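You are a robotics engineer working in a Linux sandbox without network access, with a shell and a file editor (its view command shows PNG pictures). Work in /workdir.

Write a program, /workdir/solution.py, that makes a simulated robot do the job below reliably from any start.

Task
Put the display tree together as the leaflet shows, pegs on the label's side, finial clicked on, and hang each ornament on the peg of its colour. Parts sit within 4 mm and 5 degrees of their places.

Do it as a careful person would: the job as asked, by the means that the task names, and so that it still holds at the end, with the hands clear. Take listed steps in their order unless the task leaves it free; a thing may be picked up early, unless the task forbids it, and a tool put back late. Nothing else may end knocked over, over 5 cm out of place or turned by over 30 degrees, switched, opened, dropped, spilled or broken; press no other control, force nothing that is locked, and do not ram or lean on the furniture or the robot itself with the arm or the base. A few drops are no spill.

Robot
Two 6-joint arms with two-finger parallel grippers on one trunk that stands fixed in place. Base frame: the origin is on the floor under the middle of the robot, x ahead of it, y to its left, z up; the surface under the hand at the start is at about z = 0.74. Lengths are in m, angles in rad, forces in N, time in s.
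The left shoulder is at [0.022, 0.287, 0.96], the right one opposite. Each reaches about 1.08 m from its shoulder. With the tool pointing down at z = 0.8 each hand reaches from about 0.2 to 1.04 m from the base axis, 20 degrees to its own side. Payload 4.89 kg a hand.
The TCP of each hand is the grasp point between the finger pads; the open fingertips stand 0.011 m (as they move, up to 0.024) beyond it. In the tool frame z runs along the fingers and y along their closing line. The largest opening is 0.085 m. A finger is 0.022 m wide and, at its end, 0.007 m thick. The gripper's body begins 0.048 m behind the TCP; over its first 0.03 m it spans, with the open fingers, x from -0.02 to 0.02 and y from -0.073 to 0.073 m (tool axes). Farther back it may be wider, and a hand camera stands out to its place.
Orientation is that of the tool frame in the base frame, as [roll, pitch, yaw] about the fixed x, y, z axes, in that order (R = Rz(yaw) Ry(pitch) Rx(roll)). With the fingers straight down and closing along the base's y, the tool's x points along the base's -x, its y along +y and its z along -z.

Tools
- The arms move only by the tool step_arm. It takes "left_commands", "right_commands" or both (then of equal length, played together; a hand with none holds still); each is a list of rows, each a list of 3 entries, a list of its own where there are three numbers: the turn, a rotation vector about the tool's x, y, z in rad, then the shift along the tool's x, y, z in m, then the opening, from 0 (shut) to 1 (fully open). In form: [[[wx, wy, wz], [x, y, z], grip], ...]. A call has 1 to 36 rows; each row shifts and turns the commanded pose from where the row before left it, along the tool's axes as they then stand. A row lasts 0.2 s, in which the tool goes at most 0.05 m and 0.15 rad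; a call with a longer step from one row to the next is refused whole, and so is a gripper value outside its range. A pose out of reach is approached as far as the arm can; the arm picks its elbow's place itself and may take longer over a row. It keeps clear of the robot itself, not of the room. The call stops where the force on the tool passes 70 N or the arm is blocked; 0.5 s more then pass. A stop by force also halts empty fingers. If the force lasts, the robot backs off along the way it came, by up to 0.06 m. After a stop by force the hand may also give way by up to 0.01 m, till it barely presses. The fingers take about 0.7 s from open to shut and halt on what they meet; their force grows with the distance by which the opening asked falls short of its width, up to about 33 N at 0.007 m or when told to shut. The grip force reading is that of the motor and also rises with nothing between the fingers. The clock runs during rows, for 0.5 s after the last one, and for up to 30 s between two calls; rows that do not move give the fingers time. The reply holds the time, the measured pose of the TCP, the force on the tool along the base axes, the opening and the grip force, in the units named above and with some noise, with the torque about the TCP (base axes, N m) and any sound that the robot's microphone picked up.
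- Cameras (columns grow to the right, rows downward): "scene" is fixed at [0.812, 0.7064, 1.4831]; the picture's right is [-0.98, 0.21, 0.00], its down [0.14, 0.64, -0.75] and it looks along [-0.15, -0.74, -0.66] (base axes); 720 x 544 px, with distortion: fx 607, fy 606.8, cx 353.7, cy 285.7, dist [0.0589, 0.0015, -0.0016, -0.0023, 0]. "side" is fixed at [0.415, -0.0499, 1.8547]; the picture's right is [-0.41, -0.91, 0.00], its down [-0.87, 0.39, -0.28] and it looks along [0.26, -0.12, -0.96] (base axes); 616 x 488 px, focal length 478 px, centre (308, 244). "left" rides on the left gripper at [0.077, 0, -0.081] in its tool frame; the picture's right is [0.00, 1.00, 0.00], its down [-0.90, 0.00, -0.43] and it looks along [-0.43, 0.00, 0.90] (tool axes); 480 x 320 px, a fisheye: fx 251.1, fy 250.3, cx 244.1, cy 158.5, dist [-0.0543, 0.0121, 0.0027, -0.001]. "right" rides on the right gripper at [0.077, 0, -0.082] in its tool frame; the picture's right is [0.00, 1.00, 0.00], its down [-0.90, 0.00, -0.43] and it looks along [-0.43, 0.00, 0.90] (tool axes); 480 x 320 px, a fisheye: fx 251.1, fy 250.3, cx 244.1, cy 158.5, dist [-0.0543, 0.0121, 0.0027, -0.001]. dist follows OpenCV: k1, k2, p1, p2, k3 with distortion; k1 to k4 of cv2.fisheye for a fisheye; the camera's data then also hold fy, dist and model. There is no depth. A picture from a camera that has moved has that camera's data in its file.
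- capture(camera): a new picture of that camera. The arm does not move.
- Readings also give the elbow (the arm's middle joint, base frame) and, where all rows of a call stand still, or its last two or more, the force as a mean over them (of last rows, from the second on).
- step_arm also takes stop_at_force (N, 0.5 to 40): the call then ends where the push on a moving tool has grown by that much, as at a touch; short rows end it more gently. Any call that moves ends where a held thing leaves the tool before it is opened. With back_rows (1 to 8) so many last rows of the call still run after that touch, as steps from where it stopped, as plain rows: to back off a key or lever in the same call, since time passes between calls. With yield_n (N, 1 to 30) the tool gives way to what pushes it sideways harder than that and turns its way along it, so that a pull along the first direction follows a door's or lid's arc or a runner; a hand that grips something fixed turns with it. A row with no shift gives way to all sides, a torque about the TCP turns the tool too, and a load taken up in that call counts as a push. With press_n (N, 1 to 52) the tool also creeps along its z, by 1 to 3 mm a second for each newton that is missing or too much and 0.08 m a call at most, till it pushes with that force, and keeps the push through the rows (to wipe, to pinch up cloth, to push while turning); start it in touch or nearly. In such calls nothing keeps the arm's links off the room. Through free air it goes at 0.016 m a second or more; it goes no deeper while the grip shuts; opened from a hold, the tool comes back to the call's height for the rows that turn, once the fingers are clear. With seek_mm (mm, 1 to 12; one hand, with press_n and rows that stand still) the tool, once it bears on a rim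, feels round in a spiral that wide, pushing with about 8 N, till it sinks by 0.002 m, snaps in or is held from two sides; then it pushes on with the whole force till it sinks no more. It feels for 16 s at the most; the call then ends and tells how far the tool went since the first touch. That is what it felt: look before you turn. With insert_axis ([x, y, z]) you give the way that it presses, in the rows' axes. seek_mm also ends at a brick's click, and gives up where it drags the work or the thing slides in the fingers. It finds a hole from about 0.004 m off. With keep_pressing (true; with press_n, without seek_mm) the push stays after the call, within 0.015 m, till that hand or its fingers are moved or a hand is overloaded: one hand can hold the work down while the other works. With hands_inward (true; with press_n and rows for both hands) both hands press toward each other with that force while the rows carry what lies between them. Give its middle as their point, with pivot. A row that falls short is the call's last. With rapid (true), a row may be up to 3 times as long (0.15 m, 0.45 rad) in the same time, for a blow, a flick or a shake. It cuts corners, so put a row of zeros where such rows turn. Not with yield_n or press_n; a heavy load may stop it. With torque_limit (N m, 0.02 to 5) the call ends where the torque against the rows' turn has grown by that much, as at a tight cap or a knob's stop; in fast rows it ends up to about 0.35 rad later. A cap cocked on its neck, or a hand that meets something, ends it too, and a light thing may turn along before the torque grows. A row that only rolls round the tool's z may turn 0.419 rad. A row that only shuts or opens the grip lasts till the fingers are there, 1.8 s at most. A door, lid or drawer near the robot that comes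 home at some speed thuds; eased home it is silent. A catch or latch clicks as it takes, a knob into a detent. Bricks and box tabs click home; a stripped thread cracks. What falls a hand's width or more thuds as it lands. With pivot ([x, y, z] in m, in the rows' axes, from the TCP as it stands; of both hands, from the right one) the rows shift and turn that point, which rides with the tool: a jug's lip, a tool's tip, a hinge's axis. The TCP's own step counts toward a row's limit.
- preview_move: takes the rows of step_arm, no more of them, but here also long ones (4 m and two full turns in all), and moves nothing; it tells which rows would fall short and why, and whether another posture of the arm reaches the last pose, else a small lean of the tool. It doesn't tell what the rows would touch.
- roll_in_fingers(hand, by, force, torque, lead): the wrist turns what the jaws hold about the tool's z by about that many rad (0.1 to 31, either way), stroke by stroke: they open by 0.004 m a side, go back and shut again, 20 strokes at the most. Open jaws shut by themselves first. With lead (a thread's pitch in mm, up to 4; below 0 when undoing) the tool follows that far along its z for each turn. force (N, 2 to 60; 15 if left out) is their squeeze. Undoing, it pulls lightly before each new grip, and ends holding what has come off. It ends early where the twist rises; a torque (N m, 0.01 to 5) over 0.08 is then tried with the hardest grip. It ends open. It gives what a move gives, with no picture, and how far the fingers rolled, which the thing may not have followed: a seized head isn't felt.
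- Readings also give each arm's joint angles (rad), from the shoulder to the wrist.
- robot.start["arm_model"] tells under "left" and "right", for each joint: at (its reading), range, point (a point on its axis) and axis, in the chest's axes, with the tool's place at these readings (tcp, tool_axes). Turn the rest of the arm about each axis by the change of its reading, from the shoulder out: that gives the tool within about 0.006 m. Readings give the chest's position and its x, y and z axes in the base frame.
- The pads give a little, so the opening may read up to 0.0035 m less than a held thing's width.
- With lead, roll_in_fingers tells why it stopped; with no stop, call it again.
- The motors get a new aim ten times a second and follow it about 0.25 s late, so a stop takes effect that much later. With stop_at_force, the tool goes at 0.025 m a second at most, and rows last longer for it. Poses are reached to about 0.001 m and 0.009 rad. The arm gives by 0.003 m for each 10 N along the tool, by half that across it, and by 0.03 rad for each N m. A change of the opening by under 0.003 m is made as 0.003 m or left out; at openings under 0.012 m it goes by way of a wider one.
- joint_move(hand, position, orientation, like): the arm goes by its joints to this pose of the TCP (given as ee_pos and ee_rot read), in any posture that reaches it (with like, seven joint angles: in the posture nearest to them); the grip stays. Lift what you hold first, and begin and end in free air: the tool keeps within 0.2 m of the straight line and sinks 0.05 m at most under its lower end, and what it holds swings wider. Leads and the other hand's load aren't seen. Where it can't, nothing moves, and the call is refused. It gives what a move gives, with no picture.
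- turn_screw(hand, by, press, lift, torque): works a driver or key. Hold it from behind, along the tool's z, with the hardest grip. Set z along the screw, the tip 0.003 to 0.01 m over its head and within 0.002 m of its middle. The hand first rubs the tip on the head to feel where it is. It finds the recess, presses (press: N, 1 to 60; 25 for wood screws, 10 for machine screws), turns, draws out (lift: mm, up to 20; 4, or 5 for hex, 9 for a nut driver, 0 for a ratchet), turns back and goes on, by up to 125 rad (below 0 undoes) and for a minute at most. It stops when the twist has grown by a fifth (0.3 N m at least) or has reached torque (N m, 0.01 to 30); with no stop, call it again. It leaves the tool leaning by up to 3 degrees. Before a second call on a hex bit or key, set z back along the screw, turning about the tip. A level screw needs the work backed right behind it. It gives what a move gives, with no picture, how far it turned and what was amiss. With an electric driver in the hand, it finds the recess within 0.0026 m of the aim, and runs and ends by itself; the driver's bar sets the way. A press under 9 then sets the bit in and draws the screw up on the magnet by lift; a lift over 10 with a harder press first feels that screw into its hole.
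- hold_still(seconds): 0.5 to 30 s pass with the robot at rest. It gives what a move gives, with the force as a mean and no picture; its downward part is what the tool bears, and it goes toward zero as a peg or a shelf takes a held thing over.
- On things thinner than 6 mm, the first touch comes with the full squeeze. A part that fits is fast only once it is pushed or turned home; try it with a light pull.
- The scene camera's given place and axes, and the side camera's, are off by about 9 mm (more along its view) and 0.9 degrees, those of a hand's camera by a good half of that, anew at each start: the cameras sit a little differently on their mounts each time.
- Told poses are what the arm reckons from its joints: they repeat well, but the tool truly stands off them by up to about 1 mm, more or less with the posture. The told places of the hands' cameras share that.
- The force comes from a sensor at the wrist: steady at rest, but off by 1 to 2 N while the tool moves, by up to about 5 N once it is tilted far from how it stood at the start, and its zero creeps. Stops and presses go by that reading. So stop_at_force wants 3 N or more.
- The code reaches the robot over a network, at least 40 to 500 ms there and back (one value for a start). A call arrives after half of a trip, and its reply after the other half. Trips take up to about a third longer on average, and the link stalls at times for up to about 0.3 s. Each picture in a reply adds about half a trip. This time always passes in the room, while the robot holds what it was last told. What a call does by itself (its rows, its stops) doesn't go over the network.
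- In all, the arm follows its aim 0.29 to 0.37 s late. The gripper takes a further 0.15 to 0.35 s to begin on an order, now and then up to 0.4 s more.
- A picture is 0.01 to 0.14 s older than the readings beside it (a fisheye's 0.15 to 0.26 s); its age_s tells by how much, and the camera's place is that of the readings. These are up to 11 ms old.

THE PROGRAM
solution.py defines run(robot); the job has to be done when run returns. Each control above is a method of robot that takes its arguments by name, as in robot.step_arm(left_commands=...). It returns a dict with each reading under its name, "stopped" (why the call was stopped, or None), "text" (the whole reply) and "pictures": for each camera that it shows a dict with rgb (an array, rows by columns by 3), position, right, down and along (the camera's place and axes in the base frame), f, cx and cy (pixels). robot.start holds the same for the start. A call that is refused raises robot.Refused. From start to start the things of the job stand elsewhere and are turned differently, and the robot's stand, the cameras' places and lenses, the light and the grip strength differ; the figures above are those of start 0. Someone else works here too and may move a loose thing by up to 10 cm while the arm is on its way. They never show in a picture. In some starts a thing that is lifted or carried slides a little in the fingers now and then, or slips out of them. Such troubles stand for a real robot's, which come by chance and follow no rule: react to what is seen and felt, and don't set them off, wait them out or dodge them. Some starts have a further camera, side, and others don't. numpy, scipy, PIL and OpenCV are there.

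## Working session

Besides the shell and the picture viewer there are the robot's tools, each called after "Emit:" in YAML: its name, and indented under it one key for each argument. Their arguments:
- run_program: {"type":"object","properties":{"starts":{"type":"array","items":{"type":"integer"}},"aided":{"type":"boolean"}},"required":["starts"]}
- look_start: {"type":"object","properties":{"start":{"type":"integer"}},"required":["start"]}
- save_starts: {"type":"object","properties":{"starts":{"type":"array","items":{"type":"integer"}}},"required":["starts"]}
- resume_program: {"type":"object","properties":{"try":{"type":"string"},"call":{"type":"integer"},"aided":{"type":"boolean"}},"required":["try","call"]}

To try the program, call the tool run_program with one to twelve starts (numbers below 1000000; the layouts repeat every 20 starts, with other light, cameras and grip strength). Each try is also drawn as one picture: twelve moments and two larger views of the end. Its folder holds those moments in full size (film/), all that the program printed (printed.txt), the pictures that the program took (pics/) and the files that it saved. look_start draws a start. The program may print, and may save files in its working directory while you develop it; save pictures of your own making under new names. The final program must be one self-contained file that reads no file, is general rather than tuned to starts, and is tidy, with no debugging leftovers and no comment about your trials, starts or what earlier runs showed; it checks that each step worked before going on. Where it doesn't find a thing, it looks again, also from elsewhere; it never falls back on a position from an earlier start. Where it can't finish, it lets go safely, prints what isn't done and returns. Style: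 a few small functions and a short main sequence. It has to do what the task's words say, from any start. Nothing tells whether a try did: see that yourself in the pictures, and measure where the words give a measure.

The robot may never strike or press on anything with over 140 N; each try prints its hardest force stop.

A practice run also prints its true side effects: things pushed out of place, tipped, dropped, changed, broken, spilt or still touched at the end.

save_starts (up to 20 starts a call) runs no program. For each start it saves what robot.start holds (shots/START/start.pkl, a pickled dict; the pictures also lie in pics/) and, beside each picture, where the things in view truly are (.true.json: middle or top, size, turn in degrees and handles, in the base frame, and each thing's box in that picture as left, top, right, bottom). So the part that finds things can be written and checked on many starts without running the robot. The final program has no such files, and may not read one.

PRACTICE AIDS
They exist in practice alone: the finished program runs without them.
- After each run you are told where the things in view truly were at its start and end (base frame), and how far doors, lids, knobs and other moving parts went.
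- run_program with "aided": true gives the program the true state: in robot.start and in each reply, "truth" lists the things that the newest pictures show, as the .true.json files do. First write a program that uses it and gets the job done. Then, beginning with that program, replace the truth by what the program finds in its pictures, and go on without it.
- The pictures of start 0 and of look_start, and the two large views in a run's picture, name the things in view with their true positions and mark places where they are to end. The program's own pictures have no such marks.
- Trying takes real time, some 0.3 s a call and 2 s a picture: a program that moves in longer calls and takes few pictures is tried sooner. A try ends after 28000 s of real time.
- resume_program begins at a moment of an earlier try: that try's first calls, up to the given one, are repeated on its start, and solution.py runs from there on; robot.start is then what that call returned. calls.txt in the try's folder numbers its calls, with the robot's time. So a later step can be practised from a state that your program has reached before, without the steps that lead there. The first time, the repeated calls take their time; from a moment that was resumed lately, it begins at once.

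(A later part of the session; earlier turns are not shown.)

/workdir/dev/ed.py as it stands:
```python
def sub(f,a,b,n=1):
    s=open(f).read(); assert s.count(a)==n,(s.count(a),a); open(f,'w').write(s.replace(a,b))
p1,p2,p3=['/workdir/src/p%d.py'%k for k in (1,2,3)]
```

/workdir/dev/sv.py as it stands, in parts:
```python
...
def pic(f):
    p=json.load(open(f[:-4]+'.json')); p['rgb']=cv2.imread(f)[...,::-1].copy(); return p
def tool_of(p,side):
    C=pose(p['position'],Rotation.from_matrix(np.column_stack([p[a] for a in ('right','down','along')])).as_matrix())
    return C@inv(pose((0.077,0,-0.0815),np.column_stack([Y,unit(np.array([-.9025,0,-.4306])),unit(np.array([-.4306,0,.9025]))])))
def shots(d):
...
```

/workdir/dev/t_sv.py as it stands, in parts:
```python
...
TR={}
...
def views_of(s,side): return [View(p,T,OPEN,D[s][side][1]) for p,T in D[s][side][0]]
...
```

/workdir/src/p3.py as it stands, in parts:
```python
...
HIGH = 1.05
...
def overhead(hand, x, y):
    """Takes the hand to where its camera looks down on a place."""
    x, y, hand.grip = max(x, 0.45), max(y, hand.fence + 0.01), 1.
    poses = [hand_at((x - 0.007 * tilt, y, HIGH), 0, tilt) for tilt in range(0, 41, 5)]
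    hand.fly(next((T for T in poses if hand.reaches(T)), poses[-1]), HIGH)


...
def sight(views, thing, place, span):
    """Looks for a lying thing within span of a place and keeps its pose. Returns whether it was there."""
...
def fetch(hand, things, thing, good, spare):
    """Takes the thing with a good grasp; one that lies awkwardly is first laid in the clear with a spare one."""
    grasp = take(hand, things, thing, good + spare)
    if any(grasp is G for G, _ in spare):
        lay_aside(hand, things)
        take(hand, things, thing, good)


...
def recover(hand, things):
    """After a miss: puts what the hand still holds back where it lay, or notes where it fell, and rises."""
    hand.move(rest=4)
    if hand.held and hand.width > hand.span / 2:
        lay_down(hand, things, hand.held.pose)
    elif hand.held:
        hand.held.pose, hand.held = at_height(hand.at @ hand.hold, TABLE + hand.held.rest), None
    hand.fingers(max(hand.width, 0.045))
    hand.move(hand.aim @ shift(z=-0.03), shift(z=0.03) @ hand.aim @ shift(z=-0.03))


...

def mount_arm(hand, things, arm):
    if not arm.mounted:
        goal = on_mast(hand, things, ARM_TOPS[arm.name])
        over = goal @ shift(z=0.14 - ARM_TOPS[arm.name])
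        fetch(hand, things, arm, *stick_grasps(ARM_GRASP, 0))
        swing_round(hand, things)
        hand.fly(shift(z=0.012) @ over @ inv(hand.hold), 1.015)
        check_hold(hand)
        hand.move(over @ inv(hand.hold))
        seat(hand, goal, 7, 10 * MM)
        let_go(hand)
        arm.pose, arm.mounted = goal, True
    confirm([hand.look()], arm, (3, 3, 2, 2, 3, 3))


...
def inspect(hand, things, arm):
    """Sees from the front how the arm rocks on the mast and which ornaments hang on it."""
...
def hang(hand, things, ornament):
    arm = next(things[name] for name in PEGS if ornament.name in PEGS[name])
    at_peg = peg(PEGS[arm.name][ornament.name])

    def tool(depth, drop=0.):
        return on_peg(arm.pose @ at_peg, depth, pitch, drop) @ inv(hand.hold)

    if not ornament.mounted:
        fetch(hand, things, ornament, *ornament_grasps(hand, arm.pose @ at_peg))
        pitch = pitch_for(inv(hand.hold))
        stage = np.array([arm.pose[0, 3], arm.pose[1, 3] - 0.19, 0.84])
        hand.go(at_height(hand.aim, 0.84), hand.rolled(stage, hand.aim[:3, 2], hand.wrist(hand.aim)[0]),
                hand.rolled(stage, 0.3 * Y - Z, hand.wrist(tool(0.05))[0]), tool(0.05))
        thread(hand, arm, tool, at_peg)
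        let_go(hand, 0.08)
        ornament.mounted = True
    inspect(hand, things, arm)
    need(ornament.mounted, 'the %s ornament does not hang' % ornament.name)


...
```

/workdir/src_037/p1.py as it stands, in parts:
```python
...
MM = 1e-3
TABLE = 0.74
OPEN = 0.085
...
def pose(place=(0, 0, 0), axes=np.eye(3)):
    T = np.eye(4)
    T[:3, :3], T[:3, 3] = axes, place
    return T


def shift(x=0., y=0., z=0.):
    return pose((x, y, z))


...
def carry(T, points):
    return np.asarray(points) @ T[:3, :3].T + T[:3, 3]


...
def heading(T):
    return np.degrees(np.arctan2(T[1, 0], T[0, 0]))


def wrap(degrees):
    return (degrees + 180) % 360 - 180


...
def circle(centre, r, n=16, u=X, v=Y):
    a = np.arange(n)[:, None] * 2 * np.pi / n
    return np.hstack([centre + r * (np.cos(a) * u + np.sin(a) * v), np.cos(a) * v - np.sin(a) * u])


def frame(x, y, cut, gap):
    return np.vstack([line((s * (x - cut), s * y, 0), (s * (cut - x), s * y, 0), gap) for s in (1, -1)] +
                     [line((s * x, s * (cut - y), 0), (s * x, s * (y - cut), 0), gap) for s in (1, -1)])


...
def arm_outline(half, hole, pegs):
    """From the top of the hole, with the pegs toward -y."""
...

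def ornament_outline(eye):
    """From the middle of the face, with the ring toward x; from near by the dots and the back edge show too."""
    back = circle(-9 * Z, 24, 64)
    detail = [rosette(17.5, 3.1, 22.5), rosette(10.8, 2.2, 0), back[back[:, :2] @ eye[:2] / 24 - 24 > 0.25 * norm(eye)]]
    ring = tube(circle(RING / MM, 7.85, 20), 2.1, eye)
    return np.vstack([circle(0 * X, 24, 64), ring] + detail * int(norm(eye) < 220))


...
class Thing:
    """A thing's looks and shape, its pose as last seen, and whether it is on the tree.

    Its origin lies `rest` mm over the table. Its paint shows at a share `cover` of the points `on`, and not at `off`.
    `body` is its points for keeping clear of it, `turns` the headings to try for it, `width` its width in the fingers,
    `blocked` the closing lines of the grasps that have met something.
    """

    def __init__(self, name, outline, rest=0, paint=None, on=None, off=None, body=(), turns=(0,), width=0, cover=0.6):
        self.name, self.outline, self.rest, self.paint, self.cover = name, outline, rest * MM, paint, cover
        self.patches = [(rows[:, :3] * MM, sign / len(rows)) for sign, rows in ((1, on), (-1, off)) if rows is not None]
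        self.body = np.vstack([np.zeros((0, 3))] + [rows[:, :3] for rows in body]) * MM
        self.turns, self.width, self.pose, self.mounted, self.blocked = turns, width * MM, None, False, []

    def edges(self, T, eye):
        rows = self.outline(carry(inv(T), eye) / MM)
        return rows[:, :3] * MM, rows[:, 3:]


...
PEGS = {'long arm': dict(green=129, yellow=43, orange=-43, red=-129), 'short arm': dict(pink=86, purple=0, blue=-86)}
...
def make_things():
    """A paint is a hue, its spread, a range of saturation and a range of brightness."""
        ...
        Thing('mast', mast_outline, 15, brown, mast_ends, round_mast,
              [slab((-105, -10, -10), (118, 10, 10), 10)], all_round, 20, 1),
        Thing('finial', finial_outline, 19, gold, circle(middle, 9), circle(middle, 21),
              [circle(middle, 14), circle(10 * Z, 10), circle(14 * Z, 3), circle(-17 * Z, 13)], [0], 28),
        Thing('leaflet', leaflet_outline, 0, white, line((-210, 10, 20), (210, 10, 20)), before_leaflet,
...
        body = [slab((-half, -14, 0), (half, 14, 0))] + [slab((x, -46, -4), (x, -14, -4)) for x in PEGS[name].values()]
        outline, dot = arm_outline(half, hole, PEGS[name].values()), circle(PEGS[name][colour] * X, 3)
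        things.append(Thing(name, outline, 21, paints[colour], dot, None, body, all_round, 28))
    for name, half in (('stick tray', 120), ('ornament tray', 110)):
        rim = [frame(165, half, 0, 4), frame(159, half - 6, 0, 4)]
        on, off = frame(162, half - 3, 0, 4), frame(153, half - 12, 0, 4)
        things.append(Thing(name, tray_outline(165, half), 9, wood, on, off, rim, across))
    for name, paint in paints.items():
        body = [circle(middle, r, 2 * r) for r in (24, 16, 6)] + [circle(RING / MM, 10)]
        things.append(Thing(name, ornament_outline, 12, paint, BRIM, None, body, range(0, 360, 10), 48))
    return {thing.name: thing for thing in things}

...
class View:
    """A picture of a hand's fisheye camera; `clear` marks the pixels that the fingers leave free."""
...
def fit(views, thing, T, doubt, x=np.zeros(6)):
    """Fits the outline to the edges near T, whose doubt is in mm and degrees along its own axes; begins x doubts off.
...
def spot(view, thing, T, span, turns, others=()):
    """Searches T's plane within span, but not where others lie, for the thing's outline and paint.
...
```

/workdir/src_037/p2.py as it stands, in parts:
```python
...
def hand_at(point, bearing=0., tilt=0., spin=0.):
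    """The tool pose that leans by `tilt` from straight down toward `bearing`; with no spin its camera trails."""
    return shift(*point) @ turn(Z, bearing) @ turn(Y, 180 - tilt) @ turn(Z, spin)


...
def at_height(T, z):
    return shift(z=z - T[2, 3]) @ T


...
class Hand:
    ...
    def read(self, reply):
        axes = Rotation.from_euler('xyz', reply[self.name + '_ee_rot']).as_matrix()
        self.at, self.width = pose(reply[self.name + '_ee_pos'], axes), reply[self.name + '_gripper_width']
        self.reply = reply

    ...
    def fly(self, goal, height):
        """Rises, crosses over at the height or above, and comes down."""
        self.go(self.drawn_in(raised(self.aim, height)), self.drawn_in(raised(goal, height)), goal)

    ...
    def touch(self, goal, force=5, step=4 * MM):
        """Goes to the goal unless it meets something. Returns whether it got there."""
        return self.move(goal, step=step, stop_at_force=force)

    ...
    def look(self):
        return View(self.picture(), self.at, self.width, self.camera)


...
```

View /workdir/view/a.png

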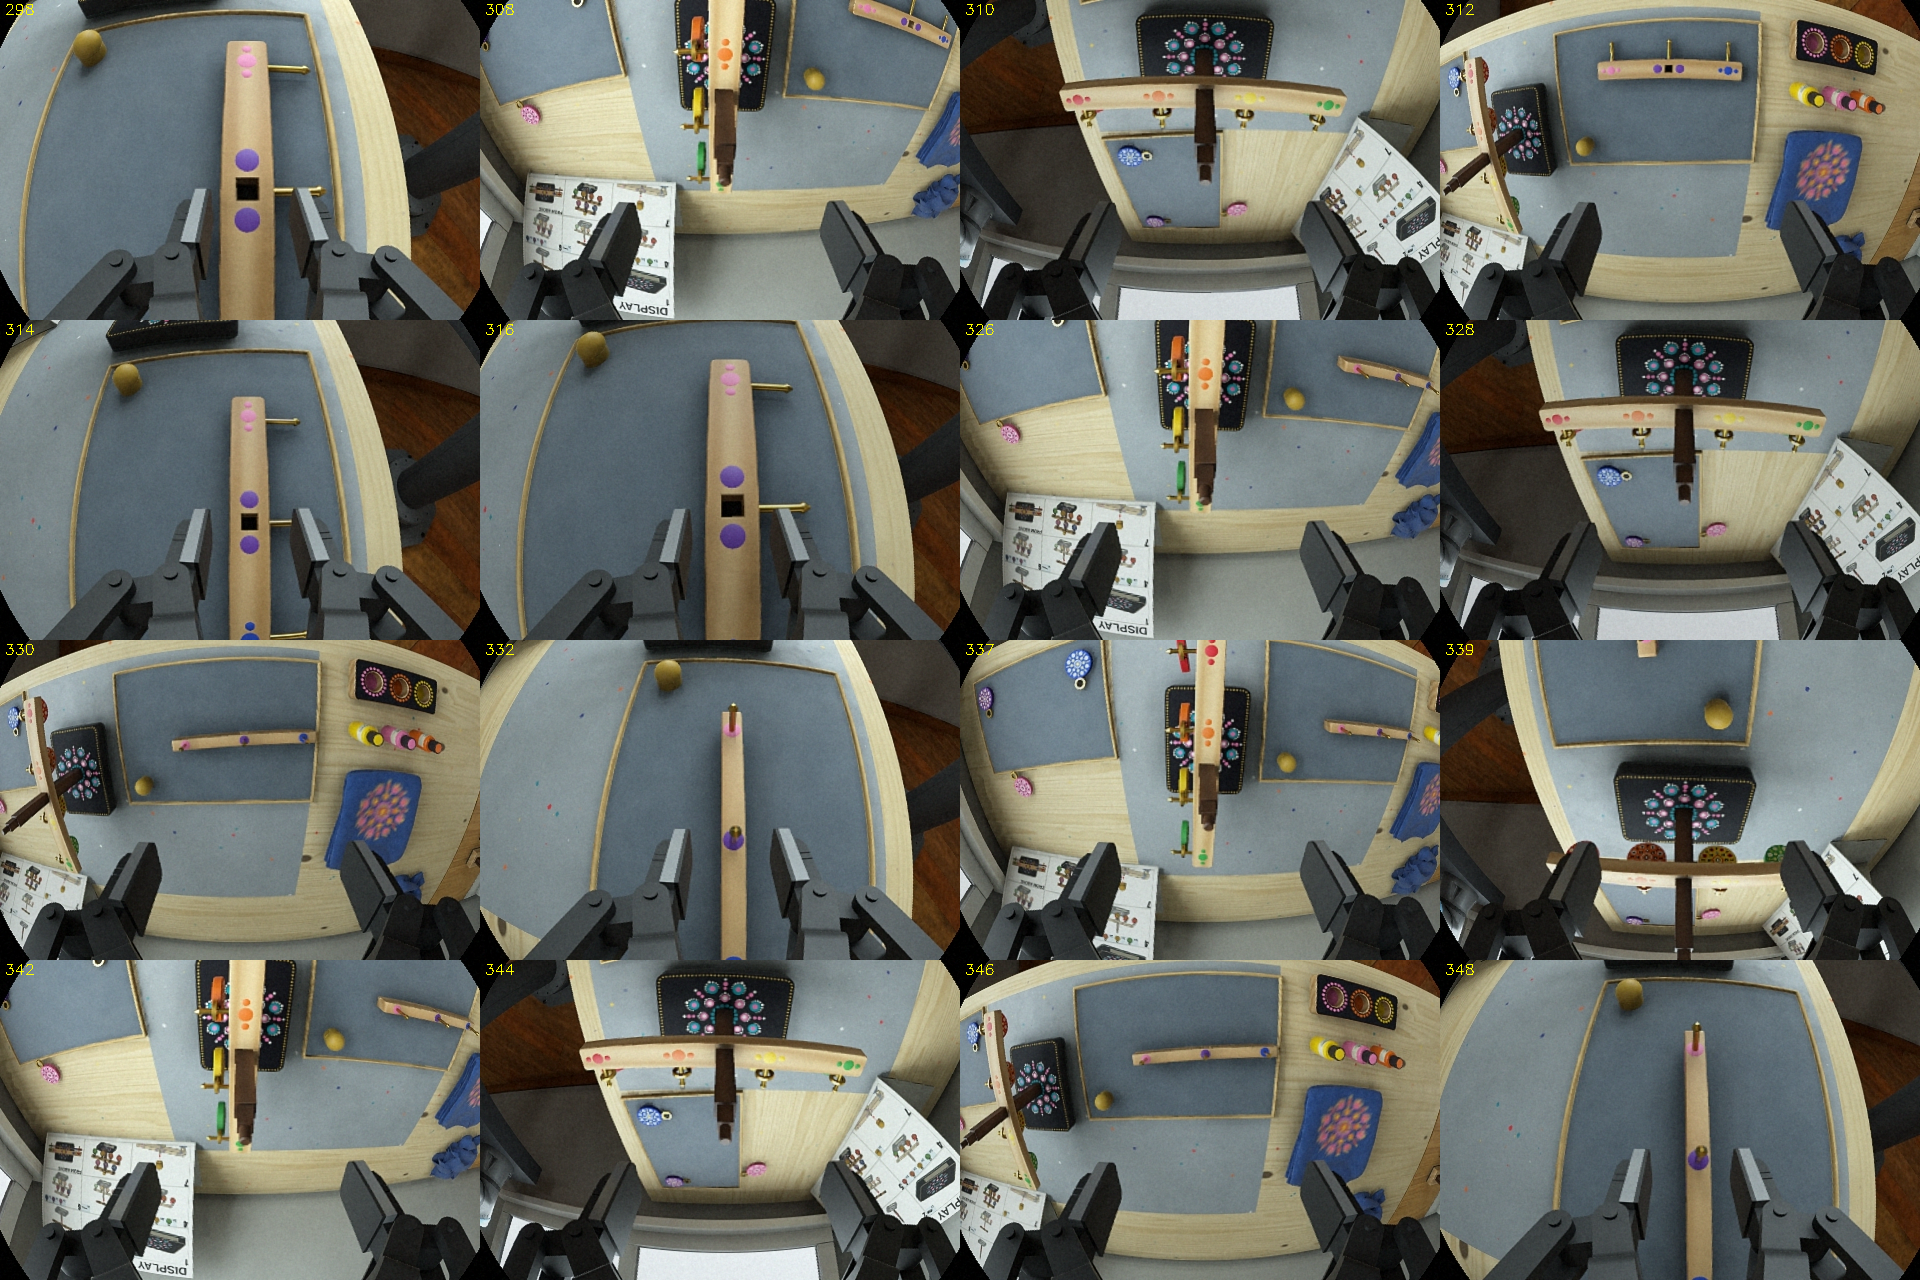

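```bash
cd /workdir && python3 - <<'E'
exec(open('dev/ed.py').read())
sub(p1,'''def ornament_outline(eye):''','''def arm_front_outline(half, pegs):
    """From the middle of the face that bears the pegs, with the arm's top toward y."""
    return lambda eye: np.vstack([frame(half, 8, 1, 5)] + [circle(p * X, 6.25) for p in pegs])


def ornament_outline(eye):''')
sub(p1,'''        outline, dot = arm_outline(half, hole, PEGS[name].values()), circle(PEGS[name][colour] * X, 3)
        things.append(Thing(name, outline, 21, paints[colour], dot, None, body, all_round, 28))
''','''        pegs, dot, paint = PEGS[name].values(), PEGS[name][colour] * X, paints[colour]
        things += [Thing(name, arm_outline(half, hole, pegs), 21, paint, circle(dot, 3), None, body, all_round, 28),
                   Thing(name + ' front', arm_front_outline(half, pegs), 33, paint, circle(dot, 4.5), turns=all_round)]
''')
sub(p1,'''        self.turns, self.width, self.pose, self.mounted, self.blocked = turns, width * MM, None, False, []
''','''        self.turns, self.width, self.pose, self.blocked = turns, width * MM, None, []
        self.mounted = self.fallen = False
''')
sub(p1,'''and whether it is on the tree.''','''and whether it is on the tree or has fallen.''')
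sub(p3,'''        hand.held.pose, hand.held = at_height(hand.at @ hand.hold, TABLE + hand.held.rest), None
''','''        hand.held.pose, hand.held.fallen = at_height(hand.at @ hand.hold, TABLE + hand.held.rest), True
        hand.held = None
''')
sub(p3,'''def mount_arm(hand, things, arm):
    if not arm.mounted:
''','''def tip_back(hand, things, arm):
    """Tips the arm over by a peg, with the shut fingers, if it has landed with its pegs up."""
    front = things[arm.name + ' front']
    overhead(hand, *arm.pose[:2, 3])
    if sight([hand.look()], front, arm.pose[:2, 3], 0.15):
        beside = carry(front.pose, (min(PEGS[arm.name].values(), key=abs) * MM, 0.022, 0.04))
        start = hand_at(beside, wrap(2 * heading(front.pose) + 180) / 2 - 90 * 0)
        hand.grip = 0.
        hand.fly(start, HIGH)
        hand.touch(pose(-0.05 * front.pose[:3, 1]) @ start)


def mount_arm(hand, things, arm):
    if not arm.mounted:
        if arm.fallen:
            tip_back(hand, things, arm)
''')
sub(p3,'''    if not ornament.mounted:
        fetch(hand, things, ornament''','''    if ornament.fallen:
        inspect(hand, things, arm)
    if not ornament.mounted:
        fetch(hand, things, ornament''')
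E
cat > dev/t_front.py <<'E'
exec(open('/workdir/dev/t_sv.py').read().split("\nif __name__")[0])
th=make_things(); d='/workdir/runs/037_start144'; cam=shots(d)['left'][1]
for f in sorted(glob.glob(d+'/pics/*_left.png')):
    n=int(os.path.basename(f)[:3]); p=pic(f); T=tool_of(p,'left')
    if n>290 and abs(T[2,3]-HIGH)<.003:
        v=View(p,T,OPEN,cam); o=[]
        for k in ('short arm','short arm front','long arm front'):
            t=th[k]; P,s=spot(v,t,shift(.72,.2,TABLE+t.rest),.15,t.turns); P,q=fit([v],t,P,(3,3,2,.5,.5,4)); o.append('%s s%.2f q%.2f'%(fmt(P),s,q))
        print(n,*o[:2],o[2][-11:])
def job(s):
    o=[]
    for k in PEGS:
        t=th[k+' front']; o.append(max(spot(v,t,shift(*TR[s%20]['stick tray']['centre'][:2],TABLE+t.rest),.15,t.turns)[1] for v in views_of(s,'left')[:2]))
    return o
print(np.percentile(Pool(2).map(job,sorted(D)[::2]),[50,90,100],axis=0))
E
python3 dev/t_front.py; sed -n 312,328p runs/037_start144/calls.txt; cat dev/only_finial.py
```

```text
294 [663.  165.3 759.8] [-89.3   0.    0. ] s0.37 q0.80 [657.9 163.4 772.7] [-91.2  -0.    0. ] s0.20 q0.28 s0.02 q0.28
312 [683.6 189.2 759.4] [-91.2   0.    0. ] s0.41 q0.94 [683.  190.9 773.1] [-94.9   0.   -0. ] s0.21 q0.28 s0.03 q0.26
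330 [733.4 212.6 761.8] [-86.4   0.    0. ] s0.22 q0.31 [729.7 212.6 772.1] [-86.6  -0.    0. ] s0.41 q0.87 s0.04 q0.65
337 [734.9 221.6 760.9] [-88.9   0.1  -0. ] s0.20 q0.35 [729.1 211.  773.5] [-86.6  -0.    0. ] s0.28 q0.88 s0.13 q0.74
346 [735.7 213.1 761.2] [-86.9   0.    0. ] s0.21 q0.29 [729.5 212.8 772.5] [-86.6  -0.    0. ] s0.39 q0.88 s0.04 q0.64
358 [735.4 212.5 761.3] [-87.9   0.   -0. ] s0.22 q0.28 [729.3 213.1 772.4] [-86.6   0.    0. ] s0.38 q0.89 s0.04 q0.71
360 [735.4 212.2 761.4] [-86.5  -0.    0. ] s0.15 q0.32 [728.6 213.  772.7] [-86.6   0.    0. ] s0.39 q0.89 s0.09 q0.68
362 [734.7 213.3 761. ] [-87.9  -0.   -0. ] s0.16 q0.25 [729.7 212.8 772.5] [-86.6  -0.    0. ] s0.41 q0.85 s0.03 q0.44
364 [730.7 220.5 761.4] [-88.1   0.1  -0. ] s0.17 q0.21 [729.3 211.3 773.1] [-86.6  -0.1  -0. ] s0.39 q0.87 s0.16 q0.73
366 [732.5 222.  761.1] [-88.3   0.1  -0. ] s0.14 q0.36 [728.8 211.9 773. ] [-86.7  -0.1   0. ] s0.28 q0.93 s0.10 q0.74
368 [734.7 222.6 761.3] [-86.5   0.    0. ] s0.21 q0.35 [729.1 211.8 772.9] [-86.7  -0.   -0. ] s0.29 q0.85 s0.11 q0.71
370 [734.9 222.7 761. ] [-86.9   0.    0. ] s0.09 q0.38 [792.7 347.9 773.2] [-143.7   -0.     0. ] s0.12 q0.35 s0.07 q0.26
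378 [736.3 212.5 761.2] [-86.7   0.   -0. ] s0.22 q0.31 [729.8 212.8 772.5] [-86.6  -0.    0. ] s0.41 q0.88 s0.04 q0.40
[[0.17017634 0.20402165]
 [0.1839098  0.22434226]
 [0.20494911 0.23206806]]
312 799.5 s capture
313 802.6 s step_arm
314 802.6 s capture
315 805.9 s step_arm
316 806.0 s capture
317 808.8 s step_arm
318 808.9 s capture
319 811.5 s step_arm
320 811.6 s capture
321 814.4 s step_arm
322 814.5 s capture
323 816.3 s step_arm
324 818.3 s step_arm
325 821.1 s step_arm
326 821.2 s capture
327 826.5 s step_arm
328 826.6 s capture


_click, DONE = click_finial, [0]
def click_finial(hand, things, f):
    rng = np.random.default_rng(int(hand.robot.start['pictures']['left']['rgb'].sum()) + DONE[0])
    def step(hand, things, f):
        fetch(hand, things, f, *finial_grasps())
        x, y = things['stick tray'].pose[:2, 3]
        hand.fly(hand_at((x + .05, y - .08, .80), -90, 45, 180), .85); v = check_hold(hand)
        t = TRUTH['gold finial']; print('held: tilt', t['tilt'], 'off', np.round((hand.at @ hand.hold)[:3, 3] - t['centre'], 3))
        hand.go(hand_at((x + .05, y - .08, .80 + rng.uniform(0, .08)), -90 + rng.uniform(-60, 40), rng.uniform(-35, 0), 180))
        hand.fingers(hand.width + .008); hand.move(rest=5); f.pose = at_height(pose((hand.at @ hand.hold)[:3, 3]), .759); hand.held = None
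        hand.move(shift(z=.04) @ hand.aim); hand.look(); t = TRUTH.get('gold finial', {}); print('landed', t.get('centre'), t.get('yaw'), t.get('tilt'))
    while DONE[0] < 4:
        DONE[0] += 1
        if not attempt(step, hand, hand.other, things, f): DONE[0] = 9
    _click(hand, things, f)
_attempt2 = attempt
def attempt(step, hand, other, things, *more):
    hand.other = other
    return _attempt2(step, hand, other, things, *more)
```

```bash
cd /workdir && ls && ls dev && diff -rq src src_037; cmp solution.py dev/solution_037.py && echo same; diff -u src_037/p1.py src/p1.py; diff -u src_037/p2.py src/p2.py; diff -u src_037/p3.py src/p3.py
```

```text
build.sh
dev
pics
runs
shots
solution.py
src
src_022
src_025
src_029
src_031
src_035
src_036
src_037
start0
view
base.py
cal0.py
cal1.pkl
cam.py
cams.pkl
ctx.sh
deaf.py
drops.py
drops_cfg.py
ed.py
exp.py
exp_arm.py
exp_follow.py
exp_orn.py
exp_short.py
geo.py
geo2.pkl
geo2.py
hooks.py
kin.py
lean.py
lg.sh
mont.py
mounts.pkl
neardrop.py
off.py
only_finial.py
overview.py
show.py
solution_037.py
st.py
surveys.pkl
sv.py
t_a.py
t_b.py
t_c.py
t_cal.py
t_dot.py
t_edge.py
t_face.py
t_fin.py
t_fing.py
t_foot2.py
t_footv.py
t_front.py
t_gr.py
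t_hue.py
t_hung.py
t_la.py
t_lean.py
t_lf.py
t_lf2.py
t_pad.py
t_plan.py
t_plan2.py
t_q.py
t_refit.py
t_rehang.py
t_ring.py
t_ring2.py
t_ring3.py
t_ring4.py
t_sock.py
t_spot.py
t_sv.py
t_sv2.py
t_sv3.py
t_thread.py
t_up.py
t_wb.py
tab.py
verdict.py
vis.py
win.py
Files src/p1.py and src_037/p1.py differ
Files src/p3.py and src_037/p3.py differ
same
--- src_037/p1.py	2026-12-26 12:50:51.579788115 +0000
+++ src/p1.py	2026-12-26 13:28:10.406685121 +0000
@@ -140,6 +140,11 @@
     return lambda eye: np.vstack([top] * int(eye[2] > 10) + [front] * int(eye[1] < -50) + [tube(spines, 2.25, eye)])
 
 
+def arm_front_outline(half, pegs):
+    """From the middle of the face that bears the pegs, with the arm's top toward y."""
+    return lambda eye: np.vstack([frame(half, 8, 1, 5)] + [circle(p * X, 6.25) for p in pegs])
+
+
 def ornament_outline(eye):
     """From the middle of the face, with the ring toward x; from near by the dots and the back edge show too."""
     back = circle(-9 * Z, 24, 64)
@@ -183,7 +188,7 @@
 
 
 class Thing:
-    """A thing's looks and shape, its pose as last seen, and whether it is on the tree.
+    """A thing's looks and shape, its pose as last seen, and whether it is on the tree or has fallen.
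 
     Its origin lies `rest` mm over the table. Its paint shows at a share `cover` of the points `on`, and not at `off`.
     `body` is its points for keeping clear of it, `turns` the headings to try for it, `width` its width in the fingers,
@@ -194,7 +199,8 @@
         self.name, self.outline, self.rest, self.paint, self.cover = name, outline, rest * MM, paint, cover
         self.patches = [(rows[:, :3] * MM, sign / len(rows)) for sign, rows in ((1, on), (-1, off)) if rows is not None]
         self.body = np.vstack([np.zeros((0, 3))] + [rows[:, :3] for rows in body]) * MM
-        self.turns, self.width, self.pose, self.mounted, self.blocked = turns, width * MM, None, False, []
+        self.turns, self.width, self.pose, self.blocked = turns, width * MM, None, []
+        self.mounted = self.fallen = False
 
     def edges(self, T, eye):
         rows = self.outline(carry(inv(T), eye) / MM)
@@ -230,8 +236,9 @@
               [carry(turn(X, -27), slab((-210, 0, 0), (210, 0, 300), 12))], across, cover=0.2)]
     for name, half, hole, colour in (('long arm', 150, 8, 'red'), ('short arm', 107, 5.8, 'blue')):
         body = [slab((-half, -14, 0), (half, 14, 0))] + [slab((x, -46, -4), (x, -14, -4)) for x in PEGS[name].values()]
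-        outline, dot = arm_outline(half, hole, PEGS[name].values()), circle(PEGS[name][colour] * X, 3)
-        things.append(Thing(name, outline, 21, paints[colour], dot, None, body, all_round, 28))
+        pegs, dot, paint = PEGS[name].values(), PEGS[name][colour] * X, paints[colour]
+        things += [Thing(name, arm_outline(half, hole, pegs), 21, paint, circle(dot, 3), None, body, all_round, 28),
+                   Thing(name + ' front', arm_front_outline(half, pegs), 33, paint, circle(dot, 4.5), turns=all_round)]
     for name, half in (('stick tray', 120), ('ornament tray', 110)):
         rim = [frame(165, half, 0, 4), frame(159, half - 6, 0, 4)]
         on, off = frame(162, half - 3, 0, 4), frame(153, half - 12, 0, 4)
--- src_037/p3.py	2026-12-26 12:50:51.579843835 +0000
+++ src/p3.py	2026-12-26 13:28:10.407858911 +0000
@@ -316,7 +316,8 @@
     if hand.held and hand.width > hand.span / 2:
         lay_down(hand, things, hand.held.pose)
     elif hand.held:
-        hand.held.pose, hand.held = at_height(hand.at @ hand.hold, TABLE + hand.held.rest), None
+        hand.held.pose, hand.held.fallen = at_height(hand.at @ hand.hold, TABLE + hand.held.rest), True
+        hand.held = None
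     hand.fingers(max(hand.width, 0.045))
     hand.move(hand.aim @ shift(z=-0.03), shift(z=0.03) @ hand.aim @ shift(z=-0.03))
 
@@ -510,8 +511,22 @@
     hand.go(*tools[1:])
 
 
+def tip_back(hand, things, arm):
+    """Tips the arm over by a peg, with the shut fingers, if it has landed with its pegs up."""
+    front = things[arm.name + ' front']
+    overhead(hand, *arm.pose[:2, 3])
+    if sight([hand.look()], front, arm.pose[:2, 3], 0.15):
+        beside = carry(front.pose, (min(PEGS[arm.name].values(), key=abs) * MM, 0.022, 0.04))
+        start = hand_at(beside, wrap(2 * heading(front.pose) + 180) / 2 - 90 * 0)
+        hand.grip = 0.
+        hand.fly(start, HIGH)
+        hand.touch(pose(-0.05 * front.pose[:3, 1]) @ start)
+
+
 def mount_arm(hand, things, arm):
     if not arm.mounted:
+        if arm.fallen:
+            tip_back(hand, things, arm)
         goal = on_mast(hand, things, ARM_TOPS[arm.name])
         over = goal @ shift(z=0.14 - ARM_TOPS[arm.name])
         fetch(hand, things, arm, *stick_grasps(ARM_GRASP, 0))
@@ -581,6 +596,8 @@
     def tool(depth, drop=0.):
         return on_peg(arm.pose @ at_peg, depth, pitch, drop) @ inv(hand.hold)
 
+    if ornament.fallen:
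+        inspect(hand, things, arm)
     if not ornament.mounted:
         fetch(hand, things, ornament, *ornament_grasps(hand, arm.pose @ at_peg))
         pitch = pitch_for(inv(hand.hold))
```

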